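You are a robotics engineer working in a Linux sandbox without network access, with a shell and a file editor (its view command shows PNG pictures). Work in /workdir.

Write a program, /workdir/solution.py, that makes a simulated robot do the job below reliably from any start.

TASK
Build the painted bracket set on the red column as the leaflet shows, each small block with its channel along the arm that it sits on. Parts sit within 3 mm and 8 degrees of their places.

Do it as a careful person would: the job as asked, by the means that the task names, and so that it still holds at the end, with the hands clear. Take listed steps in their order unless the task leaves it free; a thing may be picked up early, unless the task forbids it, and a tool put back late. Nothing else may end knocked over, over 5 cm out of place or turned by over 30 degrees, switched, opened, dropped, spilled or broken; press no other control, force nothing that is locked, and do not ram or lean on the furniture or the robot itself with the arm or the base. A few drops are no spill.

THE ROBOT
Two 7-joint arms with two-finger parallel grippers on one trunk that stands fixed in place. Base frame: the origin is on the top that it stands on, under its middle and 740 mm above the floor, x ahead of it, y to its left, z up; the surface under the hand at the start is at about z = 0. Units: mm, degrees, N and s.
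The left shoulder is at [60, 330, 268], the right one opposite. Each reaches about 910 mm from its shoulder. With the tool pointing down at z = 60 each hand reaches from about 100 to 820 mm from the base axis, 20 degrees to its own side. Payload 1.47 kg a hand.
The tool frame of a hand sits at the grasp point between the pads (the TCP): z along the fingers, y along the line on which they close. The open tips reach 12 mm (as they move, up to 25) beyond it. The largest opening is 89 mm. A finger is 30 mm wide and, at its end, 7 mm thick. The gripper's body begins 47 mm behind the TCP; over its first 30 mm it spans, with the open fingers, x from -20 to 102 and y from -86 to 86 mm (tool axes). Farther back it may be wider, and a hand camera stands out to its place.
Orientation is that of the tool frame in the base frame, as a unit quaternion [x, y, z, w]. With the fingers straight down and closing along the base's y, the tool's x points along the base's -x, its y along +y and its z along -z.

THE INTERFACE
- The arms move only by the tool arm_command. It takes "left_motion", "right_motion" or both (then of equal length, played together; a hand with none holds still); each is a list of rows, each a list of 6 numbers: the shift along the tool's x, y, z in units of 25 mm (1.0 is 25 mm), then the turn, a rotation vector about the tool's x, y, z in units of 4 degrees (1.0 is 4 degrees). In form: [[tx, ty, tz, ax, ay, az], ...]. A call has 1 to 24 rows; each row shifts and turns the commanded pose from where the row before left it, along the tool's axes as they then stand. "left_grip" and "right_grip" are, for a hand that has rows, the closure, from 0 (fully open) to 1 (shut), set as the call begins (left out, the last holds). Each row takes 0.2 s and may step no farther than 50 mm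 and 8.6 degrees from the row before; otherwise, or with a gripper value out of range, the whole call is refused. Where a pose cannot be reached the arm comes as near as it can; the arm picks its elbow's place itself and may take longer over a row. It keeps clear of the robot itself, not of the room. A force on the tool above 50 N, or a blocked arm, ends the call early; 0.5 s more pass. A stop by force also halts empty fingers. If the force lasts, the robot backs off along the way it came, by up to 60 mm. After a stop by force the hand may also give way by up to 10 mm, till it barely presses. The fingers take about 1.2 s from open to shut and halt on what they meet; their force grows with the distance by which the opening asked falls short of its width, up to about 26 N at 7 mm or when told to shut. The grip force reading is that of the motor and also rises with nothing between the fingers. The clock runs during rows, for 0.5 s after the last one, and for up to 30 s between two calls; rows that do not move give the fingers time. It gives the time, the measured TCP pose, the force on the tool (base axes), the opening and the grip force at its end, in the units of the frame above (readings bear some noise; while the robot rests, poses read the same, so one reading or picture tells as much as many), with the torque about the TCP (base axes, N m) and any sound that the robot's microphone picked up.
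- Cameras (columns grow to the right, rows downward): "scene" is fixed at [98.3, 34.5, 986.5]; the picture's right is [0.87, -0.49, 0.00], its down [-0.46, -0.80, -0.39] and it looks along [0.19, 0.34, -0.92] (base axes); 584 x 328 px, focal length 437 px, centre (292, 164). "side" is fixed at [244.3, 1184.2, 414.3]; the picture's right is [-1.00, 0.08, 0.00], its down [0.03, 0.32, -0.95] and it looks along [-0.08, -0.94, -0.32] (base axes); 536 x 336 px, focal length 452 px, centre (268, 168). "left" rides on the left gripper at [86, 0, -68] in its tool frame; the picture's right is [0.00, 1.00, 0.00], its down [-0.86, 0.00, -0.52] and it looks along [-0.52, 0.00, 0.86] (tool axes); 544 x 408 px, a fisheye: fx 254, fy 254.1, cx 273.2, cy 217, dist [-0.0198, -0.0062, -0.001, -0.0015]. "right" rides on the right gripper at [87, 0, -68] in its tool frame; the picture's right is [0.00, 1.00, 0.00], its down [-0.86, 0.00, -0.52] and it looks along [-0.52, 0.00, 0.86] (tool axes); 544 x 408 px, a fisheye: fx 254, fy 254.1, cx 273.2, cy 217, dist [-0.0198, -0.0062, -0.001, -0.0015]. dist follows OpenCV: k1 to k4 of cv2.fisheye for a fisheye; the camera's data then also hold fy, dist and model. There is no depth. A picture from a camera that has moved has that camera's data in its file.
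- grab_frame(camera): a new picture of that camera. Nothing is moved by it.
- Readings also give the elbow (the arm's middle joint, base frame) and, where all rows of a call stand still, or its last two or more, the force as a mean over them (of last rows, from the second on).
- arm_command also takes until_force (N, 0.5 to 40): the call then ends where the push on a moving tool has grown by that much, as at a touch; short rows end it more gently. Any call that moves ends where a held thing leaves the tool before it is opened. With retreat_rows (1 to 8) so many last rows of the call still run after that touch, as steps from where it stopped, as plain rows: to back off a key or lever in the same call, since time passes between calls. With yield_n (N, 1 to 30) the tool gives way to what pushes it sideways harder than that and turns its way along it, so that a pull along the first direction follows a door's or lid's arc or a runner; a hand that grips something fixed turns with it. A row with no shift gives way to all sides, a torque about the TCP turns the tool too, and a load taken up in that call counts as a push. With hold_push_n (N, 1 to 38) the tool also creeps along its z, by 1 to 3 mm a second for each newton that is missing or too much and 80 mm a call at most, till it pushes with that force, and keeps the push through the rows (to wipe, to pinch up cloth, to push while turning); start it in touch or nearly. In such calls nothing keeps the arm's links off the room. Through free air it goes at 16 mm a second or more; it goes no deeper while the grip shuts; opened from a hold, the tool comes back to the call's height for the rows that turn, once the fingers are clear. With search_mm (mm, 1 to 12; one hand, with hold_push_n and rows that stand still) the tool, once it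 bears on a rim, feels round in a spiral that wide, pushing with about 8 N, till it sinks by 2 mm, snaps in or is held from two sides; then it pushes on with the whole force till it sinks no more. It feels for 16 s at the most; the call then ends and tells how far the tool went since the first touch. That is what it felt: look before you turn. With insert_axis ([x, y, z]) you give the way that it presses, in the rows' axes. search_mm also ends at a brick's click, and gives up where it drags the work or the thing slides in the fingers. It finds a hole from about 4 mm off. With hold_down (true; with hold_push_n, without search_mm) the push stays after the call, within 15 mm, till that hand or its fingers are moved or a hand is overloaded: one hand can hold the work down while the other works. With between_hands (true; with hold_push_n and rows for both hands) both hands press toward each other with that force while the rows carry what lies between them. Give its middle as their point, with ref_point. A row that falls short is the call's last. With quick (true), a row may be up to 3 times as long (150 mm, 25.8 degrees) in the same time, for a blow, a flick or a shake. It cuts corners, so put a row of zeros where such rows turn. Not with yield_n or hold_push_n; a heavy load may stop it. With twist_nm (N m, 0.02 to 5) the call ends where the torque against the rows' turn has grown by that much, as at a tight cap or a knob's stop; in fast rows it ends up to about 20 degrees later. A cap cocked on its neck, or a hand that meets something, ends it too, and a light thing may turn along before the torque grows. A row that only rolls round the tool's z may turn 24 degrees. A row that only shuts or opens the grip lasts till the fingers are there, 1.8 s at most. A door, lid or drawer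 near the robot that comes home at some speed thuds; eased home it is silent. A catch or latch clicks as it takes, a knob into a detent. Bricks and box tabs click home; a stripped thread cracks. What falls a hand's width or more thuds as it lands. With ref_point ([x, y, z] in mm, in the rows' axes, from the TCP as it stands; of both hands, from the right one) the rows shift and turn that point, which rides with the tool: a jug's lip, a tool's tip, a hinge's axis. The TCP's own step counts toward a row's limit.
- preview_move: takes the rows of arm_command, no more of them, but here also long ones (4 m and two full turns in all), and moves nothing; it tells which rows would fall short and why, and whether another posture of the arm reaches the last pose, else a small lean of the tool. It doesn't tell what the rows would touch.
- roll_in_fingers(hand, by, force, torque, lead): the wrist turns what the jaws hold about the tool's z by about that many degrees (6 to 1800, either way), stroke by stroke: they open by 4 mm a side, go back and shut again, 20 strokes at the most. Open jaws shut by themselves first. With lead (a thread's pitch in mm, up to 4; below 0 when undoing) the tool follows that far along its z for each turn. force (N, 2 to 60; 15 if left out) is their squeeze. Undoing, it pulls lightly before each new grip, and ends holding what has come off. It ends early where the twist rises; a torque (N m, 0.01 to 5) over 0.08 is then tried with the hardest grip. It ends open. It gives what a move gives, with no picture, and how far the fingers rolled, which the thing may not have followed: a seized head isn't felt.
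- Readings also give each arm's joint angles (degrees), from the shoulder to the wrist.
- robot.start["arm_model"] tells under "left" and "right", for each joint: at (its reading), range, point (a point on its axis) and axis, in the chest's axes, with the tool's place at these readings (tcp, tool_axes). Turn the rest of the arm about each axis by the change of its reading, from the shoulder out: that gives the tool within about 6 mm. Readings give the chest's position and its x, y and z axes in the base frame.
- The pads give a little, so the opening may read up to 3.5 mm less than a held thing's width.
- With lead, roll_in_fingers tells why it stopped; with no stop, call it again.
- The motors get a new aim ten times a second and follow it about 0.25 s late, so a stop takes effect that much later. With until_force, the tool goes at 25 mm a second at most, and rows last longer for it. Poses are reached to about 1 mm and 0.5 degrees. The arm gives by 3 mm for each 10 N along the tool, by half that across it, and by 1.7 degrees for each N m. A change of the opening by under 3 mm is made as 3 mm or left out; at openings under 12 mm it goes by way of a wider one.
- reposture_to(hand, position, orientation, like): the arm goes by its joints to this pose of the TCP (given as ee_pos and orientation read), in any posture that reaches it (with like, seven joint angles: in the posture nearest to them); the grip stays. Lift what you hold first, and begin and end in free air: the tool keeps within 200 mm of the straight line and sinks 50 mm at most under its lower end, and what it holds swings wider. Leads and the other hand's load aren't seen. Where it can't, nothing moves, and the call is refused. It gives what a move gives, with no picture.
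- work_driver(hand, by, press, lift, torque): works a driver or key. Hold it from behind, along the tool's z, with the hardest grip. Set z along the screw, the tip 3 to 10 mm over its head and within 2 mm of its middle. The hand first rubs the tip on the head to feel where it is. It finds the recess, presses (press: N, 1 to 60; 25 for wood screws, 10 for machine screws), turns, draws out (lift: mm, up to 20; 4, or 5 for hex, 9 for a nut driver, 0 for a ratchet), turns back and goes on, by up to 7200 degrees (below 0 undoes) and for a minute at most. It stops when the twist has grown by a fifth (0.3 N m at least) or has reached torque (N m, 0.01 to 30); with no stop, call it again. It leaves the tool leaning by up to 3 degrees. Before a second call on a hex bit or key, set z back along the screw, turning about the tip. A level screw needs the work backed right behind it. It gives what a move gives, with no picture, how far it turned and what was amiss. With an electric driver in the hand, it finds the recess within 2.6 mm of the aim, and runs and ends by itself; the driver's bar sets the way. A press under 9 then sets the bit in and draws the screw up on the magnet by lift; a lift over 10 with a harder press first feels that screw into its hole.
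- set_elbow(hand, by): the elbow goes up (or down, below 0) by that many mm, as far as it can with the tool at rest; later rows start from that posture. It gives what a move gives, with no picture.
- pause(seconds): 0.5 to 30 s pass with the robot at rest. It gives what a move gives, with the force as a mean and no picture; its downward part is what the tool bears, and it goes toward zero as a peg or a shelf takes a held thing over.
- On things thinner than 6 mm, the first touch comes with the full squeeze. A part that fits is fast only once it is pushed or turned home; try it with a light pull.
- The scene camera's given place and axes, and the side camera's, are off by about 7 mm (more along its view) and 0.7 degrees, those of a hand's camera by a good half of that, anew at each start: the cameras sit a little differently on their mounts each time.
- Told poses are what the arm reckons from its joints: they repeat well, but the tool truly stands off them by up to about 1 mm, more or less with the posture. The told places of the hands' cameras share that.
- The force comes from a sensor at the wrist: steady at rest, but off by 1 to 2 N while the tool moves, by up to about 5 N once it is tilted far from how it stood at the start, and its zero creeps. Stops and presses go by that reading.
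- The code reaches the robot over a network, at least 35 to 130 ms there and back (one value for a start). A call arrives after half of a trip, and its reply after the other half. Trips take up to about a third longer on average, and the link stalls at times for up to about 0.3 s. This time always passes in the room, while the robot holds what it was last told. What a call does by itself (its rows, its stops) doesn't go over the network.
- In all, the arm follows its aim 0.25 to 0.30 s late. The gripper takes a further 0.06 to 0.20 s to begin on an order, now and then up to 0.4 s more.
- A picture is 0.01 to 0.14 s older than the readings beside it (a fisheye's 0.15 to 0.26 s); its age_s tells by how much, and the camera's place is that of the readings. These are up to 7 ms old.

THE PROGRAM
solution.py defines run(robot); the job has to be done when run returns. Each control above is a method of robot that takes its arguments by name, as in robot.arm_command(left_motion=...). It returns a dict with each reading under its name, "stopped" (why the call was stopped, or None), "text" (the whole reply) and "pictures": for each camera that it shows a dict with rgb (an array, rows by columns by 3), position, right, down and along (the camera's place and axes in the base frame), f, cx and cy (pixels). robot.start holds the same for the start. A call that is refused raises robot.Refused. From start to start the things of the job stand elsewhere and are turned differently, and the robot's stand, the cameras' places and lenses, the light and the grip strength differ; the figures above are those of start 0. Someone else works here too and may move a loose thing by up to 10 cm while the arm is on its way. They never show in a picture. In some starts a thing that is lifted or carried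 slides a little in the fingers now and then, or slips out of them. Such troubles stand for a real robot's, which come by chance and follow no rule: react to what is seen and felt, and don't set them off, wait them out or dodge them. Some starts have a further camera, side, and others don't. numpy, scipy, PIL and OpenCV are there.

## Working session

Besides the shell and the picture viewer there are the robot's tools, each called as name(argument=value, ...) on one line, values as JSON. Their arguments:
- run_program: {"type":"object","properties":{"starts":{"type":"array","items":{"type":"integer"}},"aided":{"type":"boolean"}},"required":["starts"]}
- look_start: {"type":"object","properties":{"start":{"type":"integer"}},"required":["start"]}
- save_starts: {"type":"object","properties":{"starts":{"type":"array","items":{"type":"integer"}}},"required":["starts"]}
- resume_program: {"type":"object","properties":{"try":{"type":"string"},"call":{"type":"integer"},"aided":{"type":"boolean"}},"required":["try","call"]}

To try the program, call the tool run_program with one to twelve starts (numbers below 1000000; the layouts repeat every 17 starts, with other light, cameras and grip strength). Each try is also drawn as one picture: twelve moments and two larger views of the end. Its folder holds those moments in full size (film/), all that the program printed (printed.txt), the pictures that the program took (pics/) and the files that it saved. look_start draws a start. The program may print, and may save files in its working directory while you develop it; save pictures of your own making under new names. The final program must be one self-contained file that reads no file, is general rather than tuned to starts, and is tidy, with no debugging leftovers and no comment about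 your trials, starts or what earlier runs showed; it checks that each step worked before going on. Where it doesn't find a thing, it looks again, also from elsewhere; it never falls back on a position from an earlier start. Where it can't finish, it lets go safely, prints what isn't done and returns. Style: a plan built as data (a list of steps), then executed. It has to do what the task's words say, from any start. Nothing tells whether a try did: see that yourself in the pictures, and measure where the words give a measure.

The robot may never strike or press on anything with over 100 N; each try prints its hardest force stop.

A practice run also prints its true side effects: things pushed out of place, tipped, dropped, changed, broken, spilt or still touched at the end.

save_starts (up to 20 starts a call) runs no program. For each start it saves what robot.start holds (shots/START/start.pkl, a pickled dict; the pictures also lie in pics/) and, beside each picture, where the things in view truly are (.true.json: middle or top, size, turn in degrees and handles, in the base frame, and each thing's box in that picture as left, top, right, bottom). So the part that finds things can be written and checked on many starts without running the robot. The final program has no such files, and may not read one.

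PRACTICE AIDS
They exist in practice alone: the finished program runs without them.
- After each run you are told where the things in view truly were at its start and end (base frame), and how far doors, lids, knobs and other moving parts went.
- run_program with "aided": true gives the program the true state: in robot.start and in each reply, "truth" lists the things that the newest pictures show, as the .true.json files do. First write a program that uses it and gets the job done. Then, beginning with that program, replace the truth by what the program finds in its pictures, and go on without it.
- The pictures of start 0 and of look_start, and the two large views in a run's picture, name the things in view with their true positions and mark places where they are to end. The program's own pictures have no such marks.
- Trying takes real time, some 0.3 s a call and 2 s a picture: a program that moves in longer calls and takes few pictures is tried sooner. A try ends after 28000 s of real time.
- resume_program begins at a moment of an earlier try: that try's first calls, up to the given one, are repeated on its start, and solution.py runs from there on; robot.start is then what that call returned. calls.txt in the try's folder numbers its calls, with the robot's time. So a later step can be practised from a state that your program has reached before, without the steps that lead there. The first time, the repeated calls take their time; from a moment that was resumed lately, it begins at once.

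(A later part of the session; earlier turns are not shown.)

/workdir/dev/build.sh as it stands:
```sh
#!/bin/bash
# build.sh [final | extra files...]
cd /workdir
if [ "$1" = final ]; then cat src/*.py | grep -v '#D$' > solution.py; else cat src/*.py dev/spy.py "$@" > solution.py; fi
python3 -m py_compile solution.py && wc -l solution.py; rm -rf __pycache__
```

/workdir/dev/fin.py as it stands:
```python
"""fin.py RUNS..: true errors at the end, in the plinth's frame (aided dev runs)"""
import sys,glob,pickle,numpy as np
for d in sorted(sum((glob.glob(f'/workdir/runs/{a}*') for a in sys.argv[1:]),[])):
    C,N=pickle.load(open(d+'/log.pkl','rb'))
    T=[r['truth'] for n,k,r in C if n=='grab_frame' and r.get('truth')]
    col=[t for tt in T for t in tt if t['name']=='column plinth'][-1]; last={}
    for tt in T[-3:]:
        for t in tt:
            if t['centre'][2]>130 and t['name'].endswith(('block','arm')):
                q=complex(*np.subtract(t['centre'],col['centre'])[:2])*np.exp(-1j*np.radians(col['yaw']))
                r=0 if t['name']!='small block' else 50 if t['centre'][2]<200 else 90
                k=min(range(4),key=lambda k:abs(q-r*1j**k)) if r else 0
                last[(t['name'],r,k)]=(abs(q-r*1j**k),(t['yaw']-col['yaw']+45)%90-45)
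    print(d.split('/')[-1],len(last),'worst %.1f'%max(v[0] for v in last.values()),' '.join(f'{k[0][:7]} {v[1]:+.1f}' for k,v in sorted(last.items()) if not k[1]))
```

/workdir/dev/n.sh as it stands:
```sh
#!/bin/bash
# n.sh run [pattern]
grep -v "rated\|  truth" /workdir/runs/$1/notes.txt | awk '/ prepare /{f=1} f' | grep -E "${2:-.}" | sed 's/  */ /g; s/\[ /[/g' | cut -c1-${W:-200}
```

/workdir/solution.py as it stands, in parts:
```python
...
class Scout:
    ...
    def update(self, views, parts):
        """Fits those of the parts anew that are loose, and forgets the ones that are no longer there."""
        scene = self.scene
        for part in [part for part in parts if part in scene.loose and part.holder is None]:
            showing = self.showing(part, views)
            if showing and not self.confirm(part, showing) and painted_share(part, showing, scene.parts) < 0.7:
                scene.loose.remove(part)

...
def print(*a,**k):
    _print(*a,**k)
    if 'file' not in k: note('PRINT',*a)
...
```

```bash
cd /workdir && for s in 200 202 203 204; do echo == $s; dev/n.sh 032_start$s '= turn|pinched|pressed|turned|FORCED|finish|lost|PRINT'; done; OMP_NUM_THREADS=1 python dev/fin.py 032
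```

```text
== 200
[202 t285] PRINT Setback at the short green arm: the right arm did not arrive: stopped in row 3 (right hand): the held thing left the tool; the commanded pose is now the measured one
[356 t516] PRINT Setback at the short green arm: the left arm did not arrive: stopped in row 1 (left hand): the held thing left the tool; the commanded pose is now the measured one
[1146 t1542] ===== turn long blue arm left 6.00 -1.43 [438.88 -46.49 220.99 -0.43 -0.13 41.17] [-28. 0. 48.]
[1167 t1573] pinched 18.00 [0.1 -0.25 0.36 -0.09 -0.03 0.1 ] [0.1 0. 0. ]
[1171 t1578] pressed [0.2 -0.35 0.16 -0.2 0.09 0.1 ] [0.1 0. 2.4]
[1172 t1579] turned 1.27 [0.25 -0.47 0.15 -0.19 0.11 -0.37] 0.47 [-0.2 -0.7 2.6]
[1175 t1582] FORCED TWIST long blue arm 1.17 2.60
[1193 t1602] finish [1.54 1.46 1.48 1.37 1.85] [0.00 0.13 0.33 0.36 0.53 1.94 1.48 1.53 0.76 1.22 1.45 3.05 3.09 3.61]
[1193 t1602] ===== turn long blue arm left 6.00 1.85 [438.66 -46.48 221.02 -1.12 -0.07 42.09] [-28. 0. 48.]
[1208 t1622] pinched 18.00 [-0.14 -0.24 0.63 0.03 0.25 -0.01] [0. 0. 0.1]
[1212 t1627] pressed [0.06 -0.64 0.43 -0.08 0.25 -0.01] [-0.4 0.3 3.1]
[1213 t1628] turned -1.99 [0.65 -0.57 0.46 0.14 0.21 0.26] -0.27 [-0.5 0. 3.5]
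[1234 t1651] finish [0.81 0.74 0.75 0.70 -0.20] [0.00 0.33 0.52 0.49 0.62 1.10 1.25 0.46 0.89 0.96 0.59 1.90 0.54 1.02]
[1234 t1651] ===== turn long green arm left 7.00 0.70 [438.26 -51.69 220.57 -0.65 -0.27 -43.72] [-28. 0. 48.]
[1249 t1676] pinched 18.00 [0.14 0.13 0.69 -0.18 0.22 0.14] [0.1 0.2 0. ]
[1253 t1681] pressed [0.24 -0.17 0.59 -0.02 0.21 0.14] [-0.7 0.9 3.3]
[1254 t1683] turned -0.85 [0.55 -0.41 0.59 0.14 0.21 0.09] 0.05 [-1.2 1.3 3.8]
[1275 t1704] finish [0.41 0.34 0.35 0.03 -0.42] [0.00 0.39 0.66 0.65 0.87 1.07 1.06 0.24 1.48 1.08 1.15 1.52 0.52 1.36]
[1283 t1718] PRINT The bracket set is built.
== 202
[592 t792] PRINT Setback at the long blue arm: the left arm did not arrive: stopped in row 4 (left hand): the held thing left the tool; the commanded pose is now the measured one
[1065 t1453] ===== turn long green arm left 7.00 -2.90 [271.55 8.8 221.34 0.02 0.2 -99.15] [-28. 0. 48.]
[1080 t1474] pinched 18.00 [-0.11 -0.03 0.25 -0.01 -0. -0.01] [0. -0.1 0.2]
[1083 t1478] pressed [0.09 -0.03 0.15 0.15 -0. -0.01] [-0.1 -0.2 2.5]
[1084 t1479] turned 2.88 [-0.01 -0.26 0.07 0.21 0.09 -0.13] 0.12 [-0.6 0.6 3. ]
[1087 t1483] FORCED TWIST long green arm -0.30 2.60
[1102 t1498] finish [1.61 1.59 1.30 1.98 1.29] [0.00 0.48 1.15 0.76 0.89 2.40 1.73 0.62 0.82 1.25 2.72 3.70 2.88 0.84]
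[1102 t1498] ===== turn long green arm left 7.00 1.98 [271.8 8.89 220.49 -0.29 0.49 -96.82] [-28. 0. 48.]
[1120 t1528] pinched 18.00 [0.03 -0.46 -0.11 0.2 -0.26 0.04] [0. -0.1 0.1]
[1124 t1534] pressed [0.33 -0.46 -0.21 0.19 -0.1 0.2 ] [-1.1 -0.4 3.9]
[1125 t1535] turned -2.35 [0.38 0.46 -0.21 0.11 -0.19 0.12] 0.08 [-0.7 -1. 3.7]
[1143 t1554] finish [0.52 0.50 0.22 -0.29 0.26] [0.00 0.10 0.65 0.39 0.34 0.99 0.42 0.21 0.94 0.91 1.01 0.77 0.93 0.14]
[1150 t1569] PRINT The bracket set is built.
== 203
[442 t655] PRINT Setback at the lower block 3: the small block is no longer in its place
[948 t1351] PRINT Setback at the upper block 4: the left arm did not arrive: stopped (left hand): the held thing left the tool; the commanded pose is now the measured one
[1052 t1555] PRINT Setback at the upper block 4: the left arm refused: it found no way there; nothing moved
[1165 t1756] ===== turn long green arm left 7.00 -4.66 [267.56 -1.67 221.24 0.35 -0.18 -90.24] [-28. 0. 48.]
[1180 t1777] pinched 18.00 [-0.01 0.36 -0.09 0.08 0.09 -0.02] [-0.1 0.1 0.2]
[1184 t1782] pressed [0.39 0.26 -0.19 0.16 0.17 -0.02] [-1.2 -0.1 3.9]
[1185 t1784] turned 4.69 [0.5 0.44 -0.19 -0.01 0.16 -0.34] 0.31 [-1.9 -1. 4.4]
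[1188 t1788] FORCED TWIST long green arm -2.06 2.60
[1203 t1802] finish [2.20 2.28 2.47 2.32 2.02] [0.00 0.59 0.88 0.76 1.66 2.33 1.79 1.85 0.51 1.24 3.08 4.71 2.24 4.29]
[1203 t1802] ===== turn long green arm left 7.00 2.32 [270.12 -1.54 220.64 0.6 -0.11 -86.12] [-28. 0. 48.]
[1219 t1829] pinched 18.00 [0.11 0.29 -0.2 -0.13 0.01 0.28] [-0.2 0. 0.2]
[1223 t1834] pressed [0.21 0.29 -0.3 -0.13 0.01 0.28] [-0.4 -0.2 2.6]
[1224 t1835] turned -2.73 [0.34 -0.08 -0.41 -0.04 -0.06 -0.06] 0.34 [0.1 0.5 2.9]
[1242 t1853] finish [-0.11 -0.02 0.17 -0.62 -0.09] [0.00 0.68 1.01 0.87 0.83 0.86 0.40 0.11 1.11 1.68 2.25 1.09 1.55 1.66]
[1242 t1853] ===== turn long green arm left 7.00 -0.62 [269.34 -1.57 220.49 0.51 -0.01 -89.01] [-28. 0. 48.]
[1257 t1877] pinched 18.00 [0.14 0.26 0.17 0.23 0.33 -0.06] [-0.2 0. 0.1]
[1260 t1881] pressed [0.14 0.16 0.07 0.31 0.25 -0.06] [-0.5 -0.2 2.5]
[1261 t1882] turned 0.54 [-0.03 0.26 0.17 0.07 0.17 -0.11] 0.05 [-0.5 -0.3 2.7]
[1279 t1900] finish [0.06 0.14 0.33 -0.16 -0.12] [0.00 0.57 0.92 0.73 0.69 0.86 0.03 0.27 1.15 1.86 1.81 1.56 1.43 1.76]
[1286 t1912] PRINT The bracket set is built.
== 204
[856 t1085] ===== turn long green arm left 7.00 -3.23 [271.38 8.75 220.37 0.48 0.13 -99.29] [-28. 0. 48.]
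[871 t1106] pinched 18.00 [-0. 0.09 -0.13 -0.11 -0.1 -0.03] [0.1 0. 0.1]
[875 t1111] pressed [0.4 0.09 -0.23 0.05 -0.1 0.13] [-0.9 -0.3 3.8]
[876 t1112] turned 3.18 [0.34 -0.23 -0.43 0.21 -0.09 0.03] 0.10 [-1. 0.6 4.1]
[879 t1116] FORCED TWIST long green arm -0.63 2.60
[894 t1130] finish [1.81 1.63 1.50 2.43 1.59] [0.00 0.74 1.07 1.15 1.17 2.68 2.00 0.73 1.45 1.46 3.05 4.60 3.00 2.22]
[894 t1130] ===== turn long green arm left 7.00 2.43 [271.96 8.75 219.76 -0.19 0.49 -96.25] [-28. 0. 48.]
[909 t1155] pinched 18.00 [-0.24 -0.12 -0.02 -0.21 0.03 -0.04] [0.2 -0.1 0.1]
[913 t1160] pressed [0.16 -0.12 -0.12 -0.13 0.11 -0.04] [-1.1 -0.3 4. ]
[914 t1161] turned -2.52 [0.79 0.01 -0.1 -0.06 0.03 0.05] -0.09 [-0.5 -0.6 4. ]
[932 t1178] finish [0.77 0.60 0.46 -0.03 0.59] [0.00 0.46 0.82 0.84 0.89 1.49 0.92 0.18 1.72 1.27 0.99 0.62 1.33 1.18]
[939 t1193] PRINT The bracket set is built.
032_start200 13 worst 2.2 large c +0.0 long bl +0.0 long gr +0.0 short b +0.0 short g +0.0
032_start202 13 worst 1.0 large c +0.0 long bl +0.0 long gr +0.0 short b +0.0 short g +0.0
032_start203 13 worst 2.2 large c +0.0 long bl +0.0 long gr +0.0 short b +0.0 short g +0.0
032_start204 13 worst 1.4 large c +0.0 long bl +1.0 long gr +0.0 short b +0.0 short g +0.0
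```

```bash
cd /workdir && dev/build.sh final && awk 'length>120{print FILENAME": "FNR}' solution.py; grep -n '#D\|note(\|note_\|truth\|open(\|pickle' solution.py; python3 - <<'EOF'
import ast,collections,re
src=open('/workdir/solution.py').read(); t=ast.parse(src)
names=collections.Counter(re.findall(r'[A-Za-z_]\w*',src))
for n in ast.walk(t):
    if isinstance(n,(ast.FunctionDef,ast.ClassDef)) and names[n.name]<2 and not n.name.startswith('__'): print('unused',n.name)
    if isinstance(n,(ast.Import,ast.ImportFrom)):
        for a in n.names:
            if names[a.asname or a.name]<2: print('unused import',a.name)
    if isinstance(n,ast.FunctionDef):
        st=collections.Counter(); ld=set()
        for m in ast.walk(n):
            if isinstance(m,ast.Name):
                (ld.add(m.id) if isinstance(m.ctx,ast.Load) else st.update([m.id]))
        for k in st:
            if k not in ld and k!='_': print('unused local',n.name,k)
        for a in n.args.args:
            if a.arg not in ld and a.arg!='self': print('unused arg',n.name,a.arg)
for n in t.body:
    if isinstance(n,ast.Assign):
        for m in ast.walk(n.targets[0]):
            if isinstance(m,ast.Name) and names[m.id]<2: print('unused const',m.id)
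EOF
cp solution.py dev/final_033.py; rm -rf dev/src_final3; cp -r src dev/src_final3; grep -n '^#\|  # ' solution.py | head -80
```

```text
2040 solution.py
unused run
20:# ---------------------------------------------------------------- poses
94:# ---------------------------------------------------------------- shapes
257:NEAR_EDGE, FAR_EDGE = -50, 725  # the depth of the table; a wall may stand behind it
284:# ---------------------------------------------------------------- the plan
286:# A fitting: from how high over its seat a part may meet its guides, the lowest height at which it can be caught
287:# on them, the height under which it counts as seated, and how hard it may be pushed without tipping what is built.
291:# A step: which part, its place in the column's frame, and the parts that guide it there.
312:# For each step, the steps whose parts lie on its part: those that it guides, and those right over it.
316:# The cap has play on the column's tenon: in the end the long arms are turned into line with the column.
322:# ---------------------------------------------------------------- pictures and edge fitting
443:COARSE, FINE = (6, 4, 3, 2, 1.5, 1.5), (3, 2, 1.5, 1.5)  # how many pixels far each round of a fit looks for edges
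499:# ---------------------------------------------------------------- finding things
843:# ---------------------------------------------------------------- the arms
1057:# ---------------------------------------------------------------- planning
1059:# A grip: the tool's pose in the part's frame, the part's width between the pads, the opening to take it with,
1060:# and the pose in which it can set the part down.
1065:# For each shape: its width between the pads, and (offset toward the camera, height of the tips, cost).
1407:# ---------------------------------------------------------------- keeping track of things
1409:# Where each hand looks from: distance and bearing from its shoulder, and the camera's side.
1685:# ---------------------------------------------------------------- building
1687:# Where a part is tried when it does not go in at once: toward the camera and across.
```

```bash
cd /workdir && sed -n 1,330p solution.py
```

```text
"""Builds the painted bracket set on the red column, part by part as the leaflet shows.

Parts are found by colour, located by fitting their edges in the hand cameras' pictures, and
set in place by feel. Lengths are in mm, angles in degrees, forces in N; poses are 4x4 matrices.
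"""
import itertools
import math
from collections import Counter, namedtuple
from contextlib import contextmanager, suppress
from functools import cached_property, lru_cache

import cv2
import numpy as np
from scipy import ndimage
from scipy.spatial import ConvexHull
from scipy.spatial.distance import cdist
from scipy.spatial.transform import Rotation


# ---------------------------------------------------------------- poses

def shift(x=0.0, y=0.0, z=0.0):
    pose = np.eye(4)
    pose[:3, 3] = x, y, z
    return pose


def turn(x=0.0, y=0.0, z=0.0):
    """The pose of a turn by the rotation vector (x, y, z)."""
    pose = np.eye(4)
    pose[:3, :3] = cv2.Rodrigues(np.radians([float(x), float(y), float(z)]))[0]
    return pose


def inverse(pose):
    out = np.eye(4)
    out[:3, :3] = pose[:3, :3].T
    out[:3, 3] = -pose[:3, 3] @ pose[:3, :3]
    return out


def place(pose, points):
    return np.asarray(points, float) @ pose[:3, :3].T + pose[:3, 3]


def rotation_of(pose):
    return Rotation.from_matrix(pose[:3, :3]).as_rotvec(degrees=True)


def yaw_of(pose):
    return math.degrees(math.atan2(pose[1, 0] - pose[0, 1], pose[0, 0] + pose[1, 1]))


def lean_of(pose):
    return math.degrees(math.acos(np.clip(pose[2, 2], -1, 1)))


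def wrap(angle, period=360.0):
    return (angle + period / 2) % period - period / 2


def norm(vectors):
    return np.linalg.norm(vectors, axis=-1)


def nudged(pose, step):
    """The pose shifted by step[:3] and turned about its origin by step[3:], in its parent's axes."""
    out = turn(*step[3:]) @ pose
    out[:3, 3] = pose[:3, 3] + step[:3]
    return out


def difference(pose, origin):
    """The step that nudges origin onto pose."""
    return np.r_[pose[:3, 3] - origin[:3, 3], rotation_of(pose @ inverse(origin))]


def raised(pose, height):
    return shift(z=height) @ pose


def backed(pose, distance):
    return pose @ shift(z=-distance)


def about(pose, angle):
    """The turn by that angle about the pose's own z axis, in its parent's axes."""
    return pose @ turn(z=angle) @ inverse(pose)


FINGERS_DOWN = np.diag([-1.0, 1.0, -1.0, 1.0])


# ---------------------------------------------------------------- shapes

def box(xs, ys, zs):
    return np.array(list(itertools.product(xs, ys, zs)), float)


def taper(low, high, z0, z1, x=0.0, sides=4):
    """A regular frustum with the half widths low at z0 and high at z1."""
    angles = (np.arange(sides) + 0.5) * 2 * np.pi / sides
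    ring = np.c_[np.cos(angles), np.sin(angles)] / np.cos(np.pi / sides)
    return np.r_[np.c_[ring * low + (x, 0), [z0] * sides], np.c_[ring * high + (x, 0), [z1] * sides]]


class Solid:
    """A union of convex pieces, each given by its corners."""

    def __init__(self, pieces):
        self.pieces = pieces
        self.faces = []
        for corners in pieces:
            planes = ConvexHull(corners).equations
            self.faces.append(planes[np.unique(planes.round(4), axis=0, return_index=True)[1]])
        self.corners = np.vstack(pieces)
        self.low, self.high = self.corners.min(0), self.corners.max(0)
        self.middle = (self.low + self.high) / 2
        self.radius = norm(self.corners - self.middle).max()

    def distance(self, points):
        """A lower bound of each point's distance from the solid; below 0 inside."""
        return np.min([(points @ f[:, :3].T + f[:, 3]).max(-1) for f in self.faces], axis=0)

    def hides(self, eye, points):
        rays = eye - points
        length = norm(rays)
        rays = rays / length[:, None]
        hidden = np.zeros(len(points), bool)
        near = np.flatnonzero(norm(np.cross(self.middle - points, rays)) < self.radius)
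        for faces in self.faces if len(near) else ():
            slope = rays[near] @ faces[:, :3].T + 1e-12
            reach = -(points[near] @ faces[:, :3].T + faces[:, 3] + 0.02) / slope
            enter = np.where(slope < 0, reach, 0).max(1).clip(0)
            leave = np.minimum(np.where(slope > 0, reach, np.inf).min(1), length[near])
            hidden[near] |= leave > enter + 0.05
        return hidden


class Shape(Solid):
    """A solid with sample points along its true edges; turned by `period` it looks the same."""

    def __init__(self, name, colour, period, pieces, smooth=()):
        super().__init__([*pieces, *smooth])
        self.name, self.colour, self.period = name, colour, period
        points, tangents = [], []
        for corners, faces in zip(pieces, self.faces):
            on = np.abs(corners @ faces[:, :3].T + faces[:, 3]) < 1e-3
            for i, j in itertools.combinations(range(len(corners)), 2):
                if (on[i] & on[j]).sum() >= 2:
                    edge = corners[j] - corners[i]
                    count = max(1, round(norm(edge) / 2))
                    points += [corners[i] + edge * (k + 0.5) / count for k in range(count)]
                    tangents += [edge / norm(edge)] * count
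        points, tangents = np.array(points), np.array(tangents)
        first = np.cross(tangents, (0.31, 0.53, 0.79))
        first /= norm(first)[:, None]
        angles = (np.arange(48)[:, None] + 0.37) * np.pi / 24
        ring = first[:, None] * np.cos(angles) + np.cross(tangents, first)[:, None] * np.sin(angles)
        filled = (self.distance(points[:, None] + 0.05 * ring) < 0).mean(1)
        sharp = (np.abs(filled - 0.5) > 0.09) & (filled < 0.9)
        self.points, self.tangents = points[sharp], tangents[sharp]


def block_shape(name, period, half, height, ears, boss=()):
    """A gold block: a flared foot, a slab and, beside the channels, ears over the given spans."""
    fifth = height / 5
    return Shape(name, 'gold', period, [
        taper(0.73 * half, 0.81 * half, 0, fifth), taper(0.81 * half, half, fifth, 2 * fifth),
        taper(half, half, 2 * fifth, 3 * fifth), *boss, *(box(xs, ys, (3 * fifth, height)) for xs, ys in ears)])


def arm_shape(name, colour, peg, foot):
    """Green arms have their notch on top, blue ones below; long ones stand on a foot."""
    end, top = peg + 14, foot + 26
    notch = [(9.4, top)] if colour == 'blue' else [(10.9, top), (9.4, top - 1.5)]
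    outline = [(9.4, foot), (end - 27, foot), (end - 15, foot + 2), (end - 7, foot + 6),
               (end - 2, foot + 11.5), (end, foot + 17), (end, top), *notch]
    stand = [(9.4, 0), (32, 0), (35, 5), (35, foot), (9.4, foot)]
    web = (foot + 13, top) if colour == 'blue' else (0 if foot else 5, foot + 13)
    pieces = [box((-9.4, 9.4), (-9, 9), web)]
    for side in (-1, 1):
        for profile in [outline, stand] if foot else [outline]:
            pieces.append(np.array([(side * x, y, z) for x, z in profile for y in (-9, 9)], float))
        pieces.append(taper(3.5, 3.5, top, top + 6.5, side * peg))
    return Shape(name, colour, 180, pieces)


TENON = Shape('tenon', 'gold', 90, [np.r_[taper(7, 7, 125.2, 135.2), taper(5.8, 5.8, 135.2, 137.3)[4:]]])
COLUMN = Shape('column', 'red', 90, [taper(64.8, 64.8, 2, 35.2), TENON.corners, taper(24, 22, 116, 125.2, sides=32)],
               smooth=[taper(24, 24, 35.2, 116, sides=32), taper(36, 36, 35.2, 45, sides=16)])
CAP = block_shape('cap block', 90, 27.9, 35, itertools.product([(9.4, 27.9), (-9.4, -27.9)], repeat=2),
                  [taper(8, 8, 21, 25.7)])
BLOCK = block_shape('small block', 180, 14.95, 21, [((-14.95, 14.95), (9.4 * s, 14.95 * s)) for s in (-1, 1)])
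SHORT_GREEN = arm_shape('short green arm', 'green', 50, 0)
SHORT_BLUE = arm_shape('short blue arm', 'blue', 50, 0)
LONG_GREEN = arm_shape('long green arm', 'green', 90, 12.5)
LONG_BLUE = arm_shape('long blue arm', 'blue', 90, 12.5)


def finger_reach(opening):
    """How far the tips reach beyond the TCP: the fingers swing on 55 mm links."""
    return math.sqrt(55 ** 2 - (opening / 2 - 9) ** 2) - 30


def gripper_pieces(opening):
    """Fingers, knuckles, body and camera, in the tool's frame."""
    tip, half = finger_reach(opening), opening / 2
    pieces = []
    for side in (-1, 1):
        pieces.append(np.r_[box((-15.5, 15.5), (side * half, side * (half + 7.5)), (tip,)),
                            box((-15.5, 15.5), (side * half, side * (half + 15)), (tip - 42,))])
    for side in (-1, 1):
        pieces.append(np.r_[box((-19, 19), (side * half, side * (half + 25)), (tip - 36,)),
                            box((-19, 19), (side * half, side * (half + 42)), (tip - 62, tip - 85))])
    return pieces + [box((-38, 38), (-56, 56), (-150, -60))]


def as_balls(points, radius=0.0):
    """Balls (x, y, z, radius) round the points."""
    return np.c_[points, np.full(len(points), radius)]


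def beads(radius, count, *corners):
    """Balls along a line through the corners, count to each stretch."""
    corners = np.array(corners, float)
    share = np.arange(count)[:, None] / count
    return as_balls(np.vstack([a + share * (b - a) for a, b in zip(corners, corners[1:])] + [corners[-1]]), radius)


@lru_cache
def gripper_balls(opening):
    """Balls that fill the fingers, and balls that fill the rest of the gripper, in the tool's frame."""
    tip, half = finger_reach(opening), opening / 2
    fingers, body = [], [beads(40, 2, (0, -16, -100), (0, 16, -100)), beads(40, 1, (0, 0, -130), (0, 0, -150)),
                         beads(20, 1, (86, 0, -70), (86, 0, -78)), beads(12, 3, (75, 0, -98), (40, 0, -135)),
                         beads(20, 1, (-34, 0, -100), (-34, 0, -125))]
    for side in (-1, 1):
        for x in (-11, -4, 4, 11):
            fingers.append(beads(4, 3, (x, side * (half + 3.5), tip - 4), (x, side * (half + 7), tip - 24)))
        for x in (-6, 6):
            fingers.append(beads(10, 1, (x, side * (half + 9), tip - 34), (x, side * (half + 16), tip - 46)))
            body.append(beads(19, 2, (x, side * (half + 23), tip - 68), (x, side * 32, -85)))
    return np.vstack(fingers), np.vstack(body)


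def carried(pose, balls):
    return np.c_[place(pose, balls[:, :3]), balls[:, 3]]


def gap_between(first, second):
    return (cdist(first[:, :3], second[:, :3]) - first[:, 3:] - second[:, 3]).min()


POST = np.r_[beads(45, 2, (0, 0, 10), (0, 0, 70)), beads(30, 1, (35, 0, 105), (0, 0, 105)),
             beads(32, 20, (0, 0, 110), (-300, 0, 710))]
NEAR_EDGE, FAR_EDGE = -50, 725  # the depth of the table; a wall may stand behind it


class Part:
    """A thing with its pose in the base frame or, while a hand holds it, in that tool's frame."""

    def __init__(self, shape, pose, holder=None):
        self.shape, self.pose, self.holder = shape, pose, holder

    @property
    def middle(self):
        return place(self.pose, self.shape.middle)

    @property
    def foot(self):
        return place(self.pose, self.shape.corners)[:, 2].min()

    @property
    def standing(self):
        """Whether it stands upright on the table."""
        return self.holder is None and lean_of(self.pose) < 4 and abs(self.pose[2, 3]) < 3

    def gap(self, points, radii=0.0):
        """How near the points, or balls round them, come to the part."""
        return (self.shape.distance(place(inverse(self.pose), points)) - radii).min()


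# ---------------------------------------------------------------- the plan

# A fitting: from how high over its seat a part may meet its guides, the lowest height at which it can be caught
# on them, the height under which it counts as seated, and how hard it may be pushed without tipping what is built.
Fitting = namedtuple('Fitting', 'rim ledge slack push')
ON_PEG = Fitting(7, 5.2, 1.7, 1.6)

# A step: which part, its place in the column's frame, and the parts that guide it there.
Step = namedtuple('Step', 'name shape place guides fitting')
ACROSS = turn(z=90)
PLAN = [
    Step('cap block', CAP, shift(z=125.2), ['column'], Fitting(12, 9, 4, 5)),
    Step('short green arm', SHORT_GREEN, shift(z=146.2), ['cap block'], Fitting(14, 5.2, 2.6, 3)),
    Step('short blue arm', SHORT_BLUE, ACROSS @ shift(z=146.2), ['cap block', 'short green arm'],
         Fitting(26, 10, 5, 3)),
    Step('lower block 1', BLOCK, shift(50, 0, 172.2), ['short green arm'], ON_PEG),
    Step('lower block 2', BLOCK, shift(-50, 0, 172.2), ['short green arm'], ON_PEG),
    Step('lower block 3', BLOCK, ACROSS @ shift(50, 0, 172.2), ['short blue arm'], ON_PEG),
    Step('lower block 4', BLOCK, ACROSS @ shift(-50, 0, 172.2), ['short blue arm'], ON_PEG),
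    Step('long green arm', LONG_GREEN, shift(z=172.2), ['lower block 1', 'lower block 2'], Fitting(9, 8, 4, 3)),
    Step('long blue arm', LONG_BLUE, ACROSS @ shift(z=172.2), ['lower block 3', 'lower block 4', 'long green arm'],
         Fitting(38, 8, 4, 3)),
    Step('upper block 1', BLOCK, shift(90, 0, 210.7), ['long green arm'], ON_PEG),
    Step('upper block 2', BLOCK, shift(-90, 0, 210.7), ['long green arm'], ON_PEG),
    Step('upper block 3', BLOCK, ACROSS @ shift(90, 0, 210.7), ['long blue arm'], ON_PEG),
    Step('upper block 4', BLOCK, ACROSS @ shift(-90, 0, 210.7), ['long blue arm'], ON_PEG),
]
PLACES = {'column': np.eye(4), **{step.name: step.place for step in PLAN}}
# For each step, the steps whose parts lie on its part: those that it guides, and those right over it.
LOADS = {step.name: {upper.name for upper in PLAN[i + 1:]
                     if step.name in upper.guides or np.allclose(upper.place[:2, 3], step.place[:2, 3])}
         for i, step in enumerate(PLAN)}
# The cap has play on the column's tenon: in the end the long arms are turned into line with the column.
SQUARING, SQUARE_WITHIN = [step for step in PLAN if step.shape in (LONG_GREEN, LONG_BLUE)], 0.6
KIT = (CAP, LONG_GREEN, LONG_BLUE, SHORT_GREEN, SHORT_BLUE, BLOCK)
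TRIES = 12


# ---------------------------------------------------------------- pictures and edge fitting

class View:
    """One picture of a hand's fisheye camera. The error of the camera's mount is taken from its arm."""

    def __init__(self, picture, arm):
        self.arm, self.tool, self.gripper = arm, arm.pose, Solid(gripper_pieces(arm.opening))
        self.rgb = picture['rgb'].astype(np.float32)
        self.told = np.eye(4)
```

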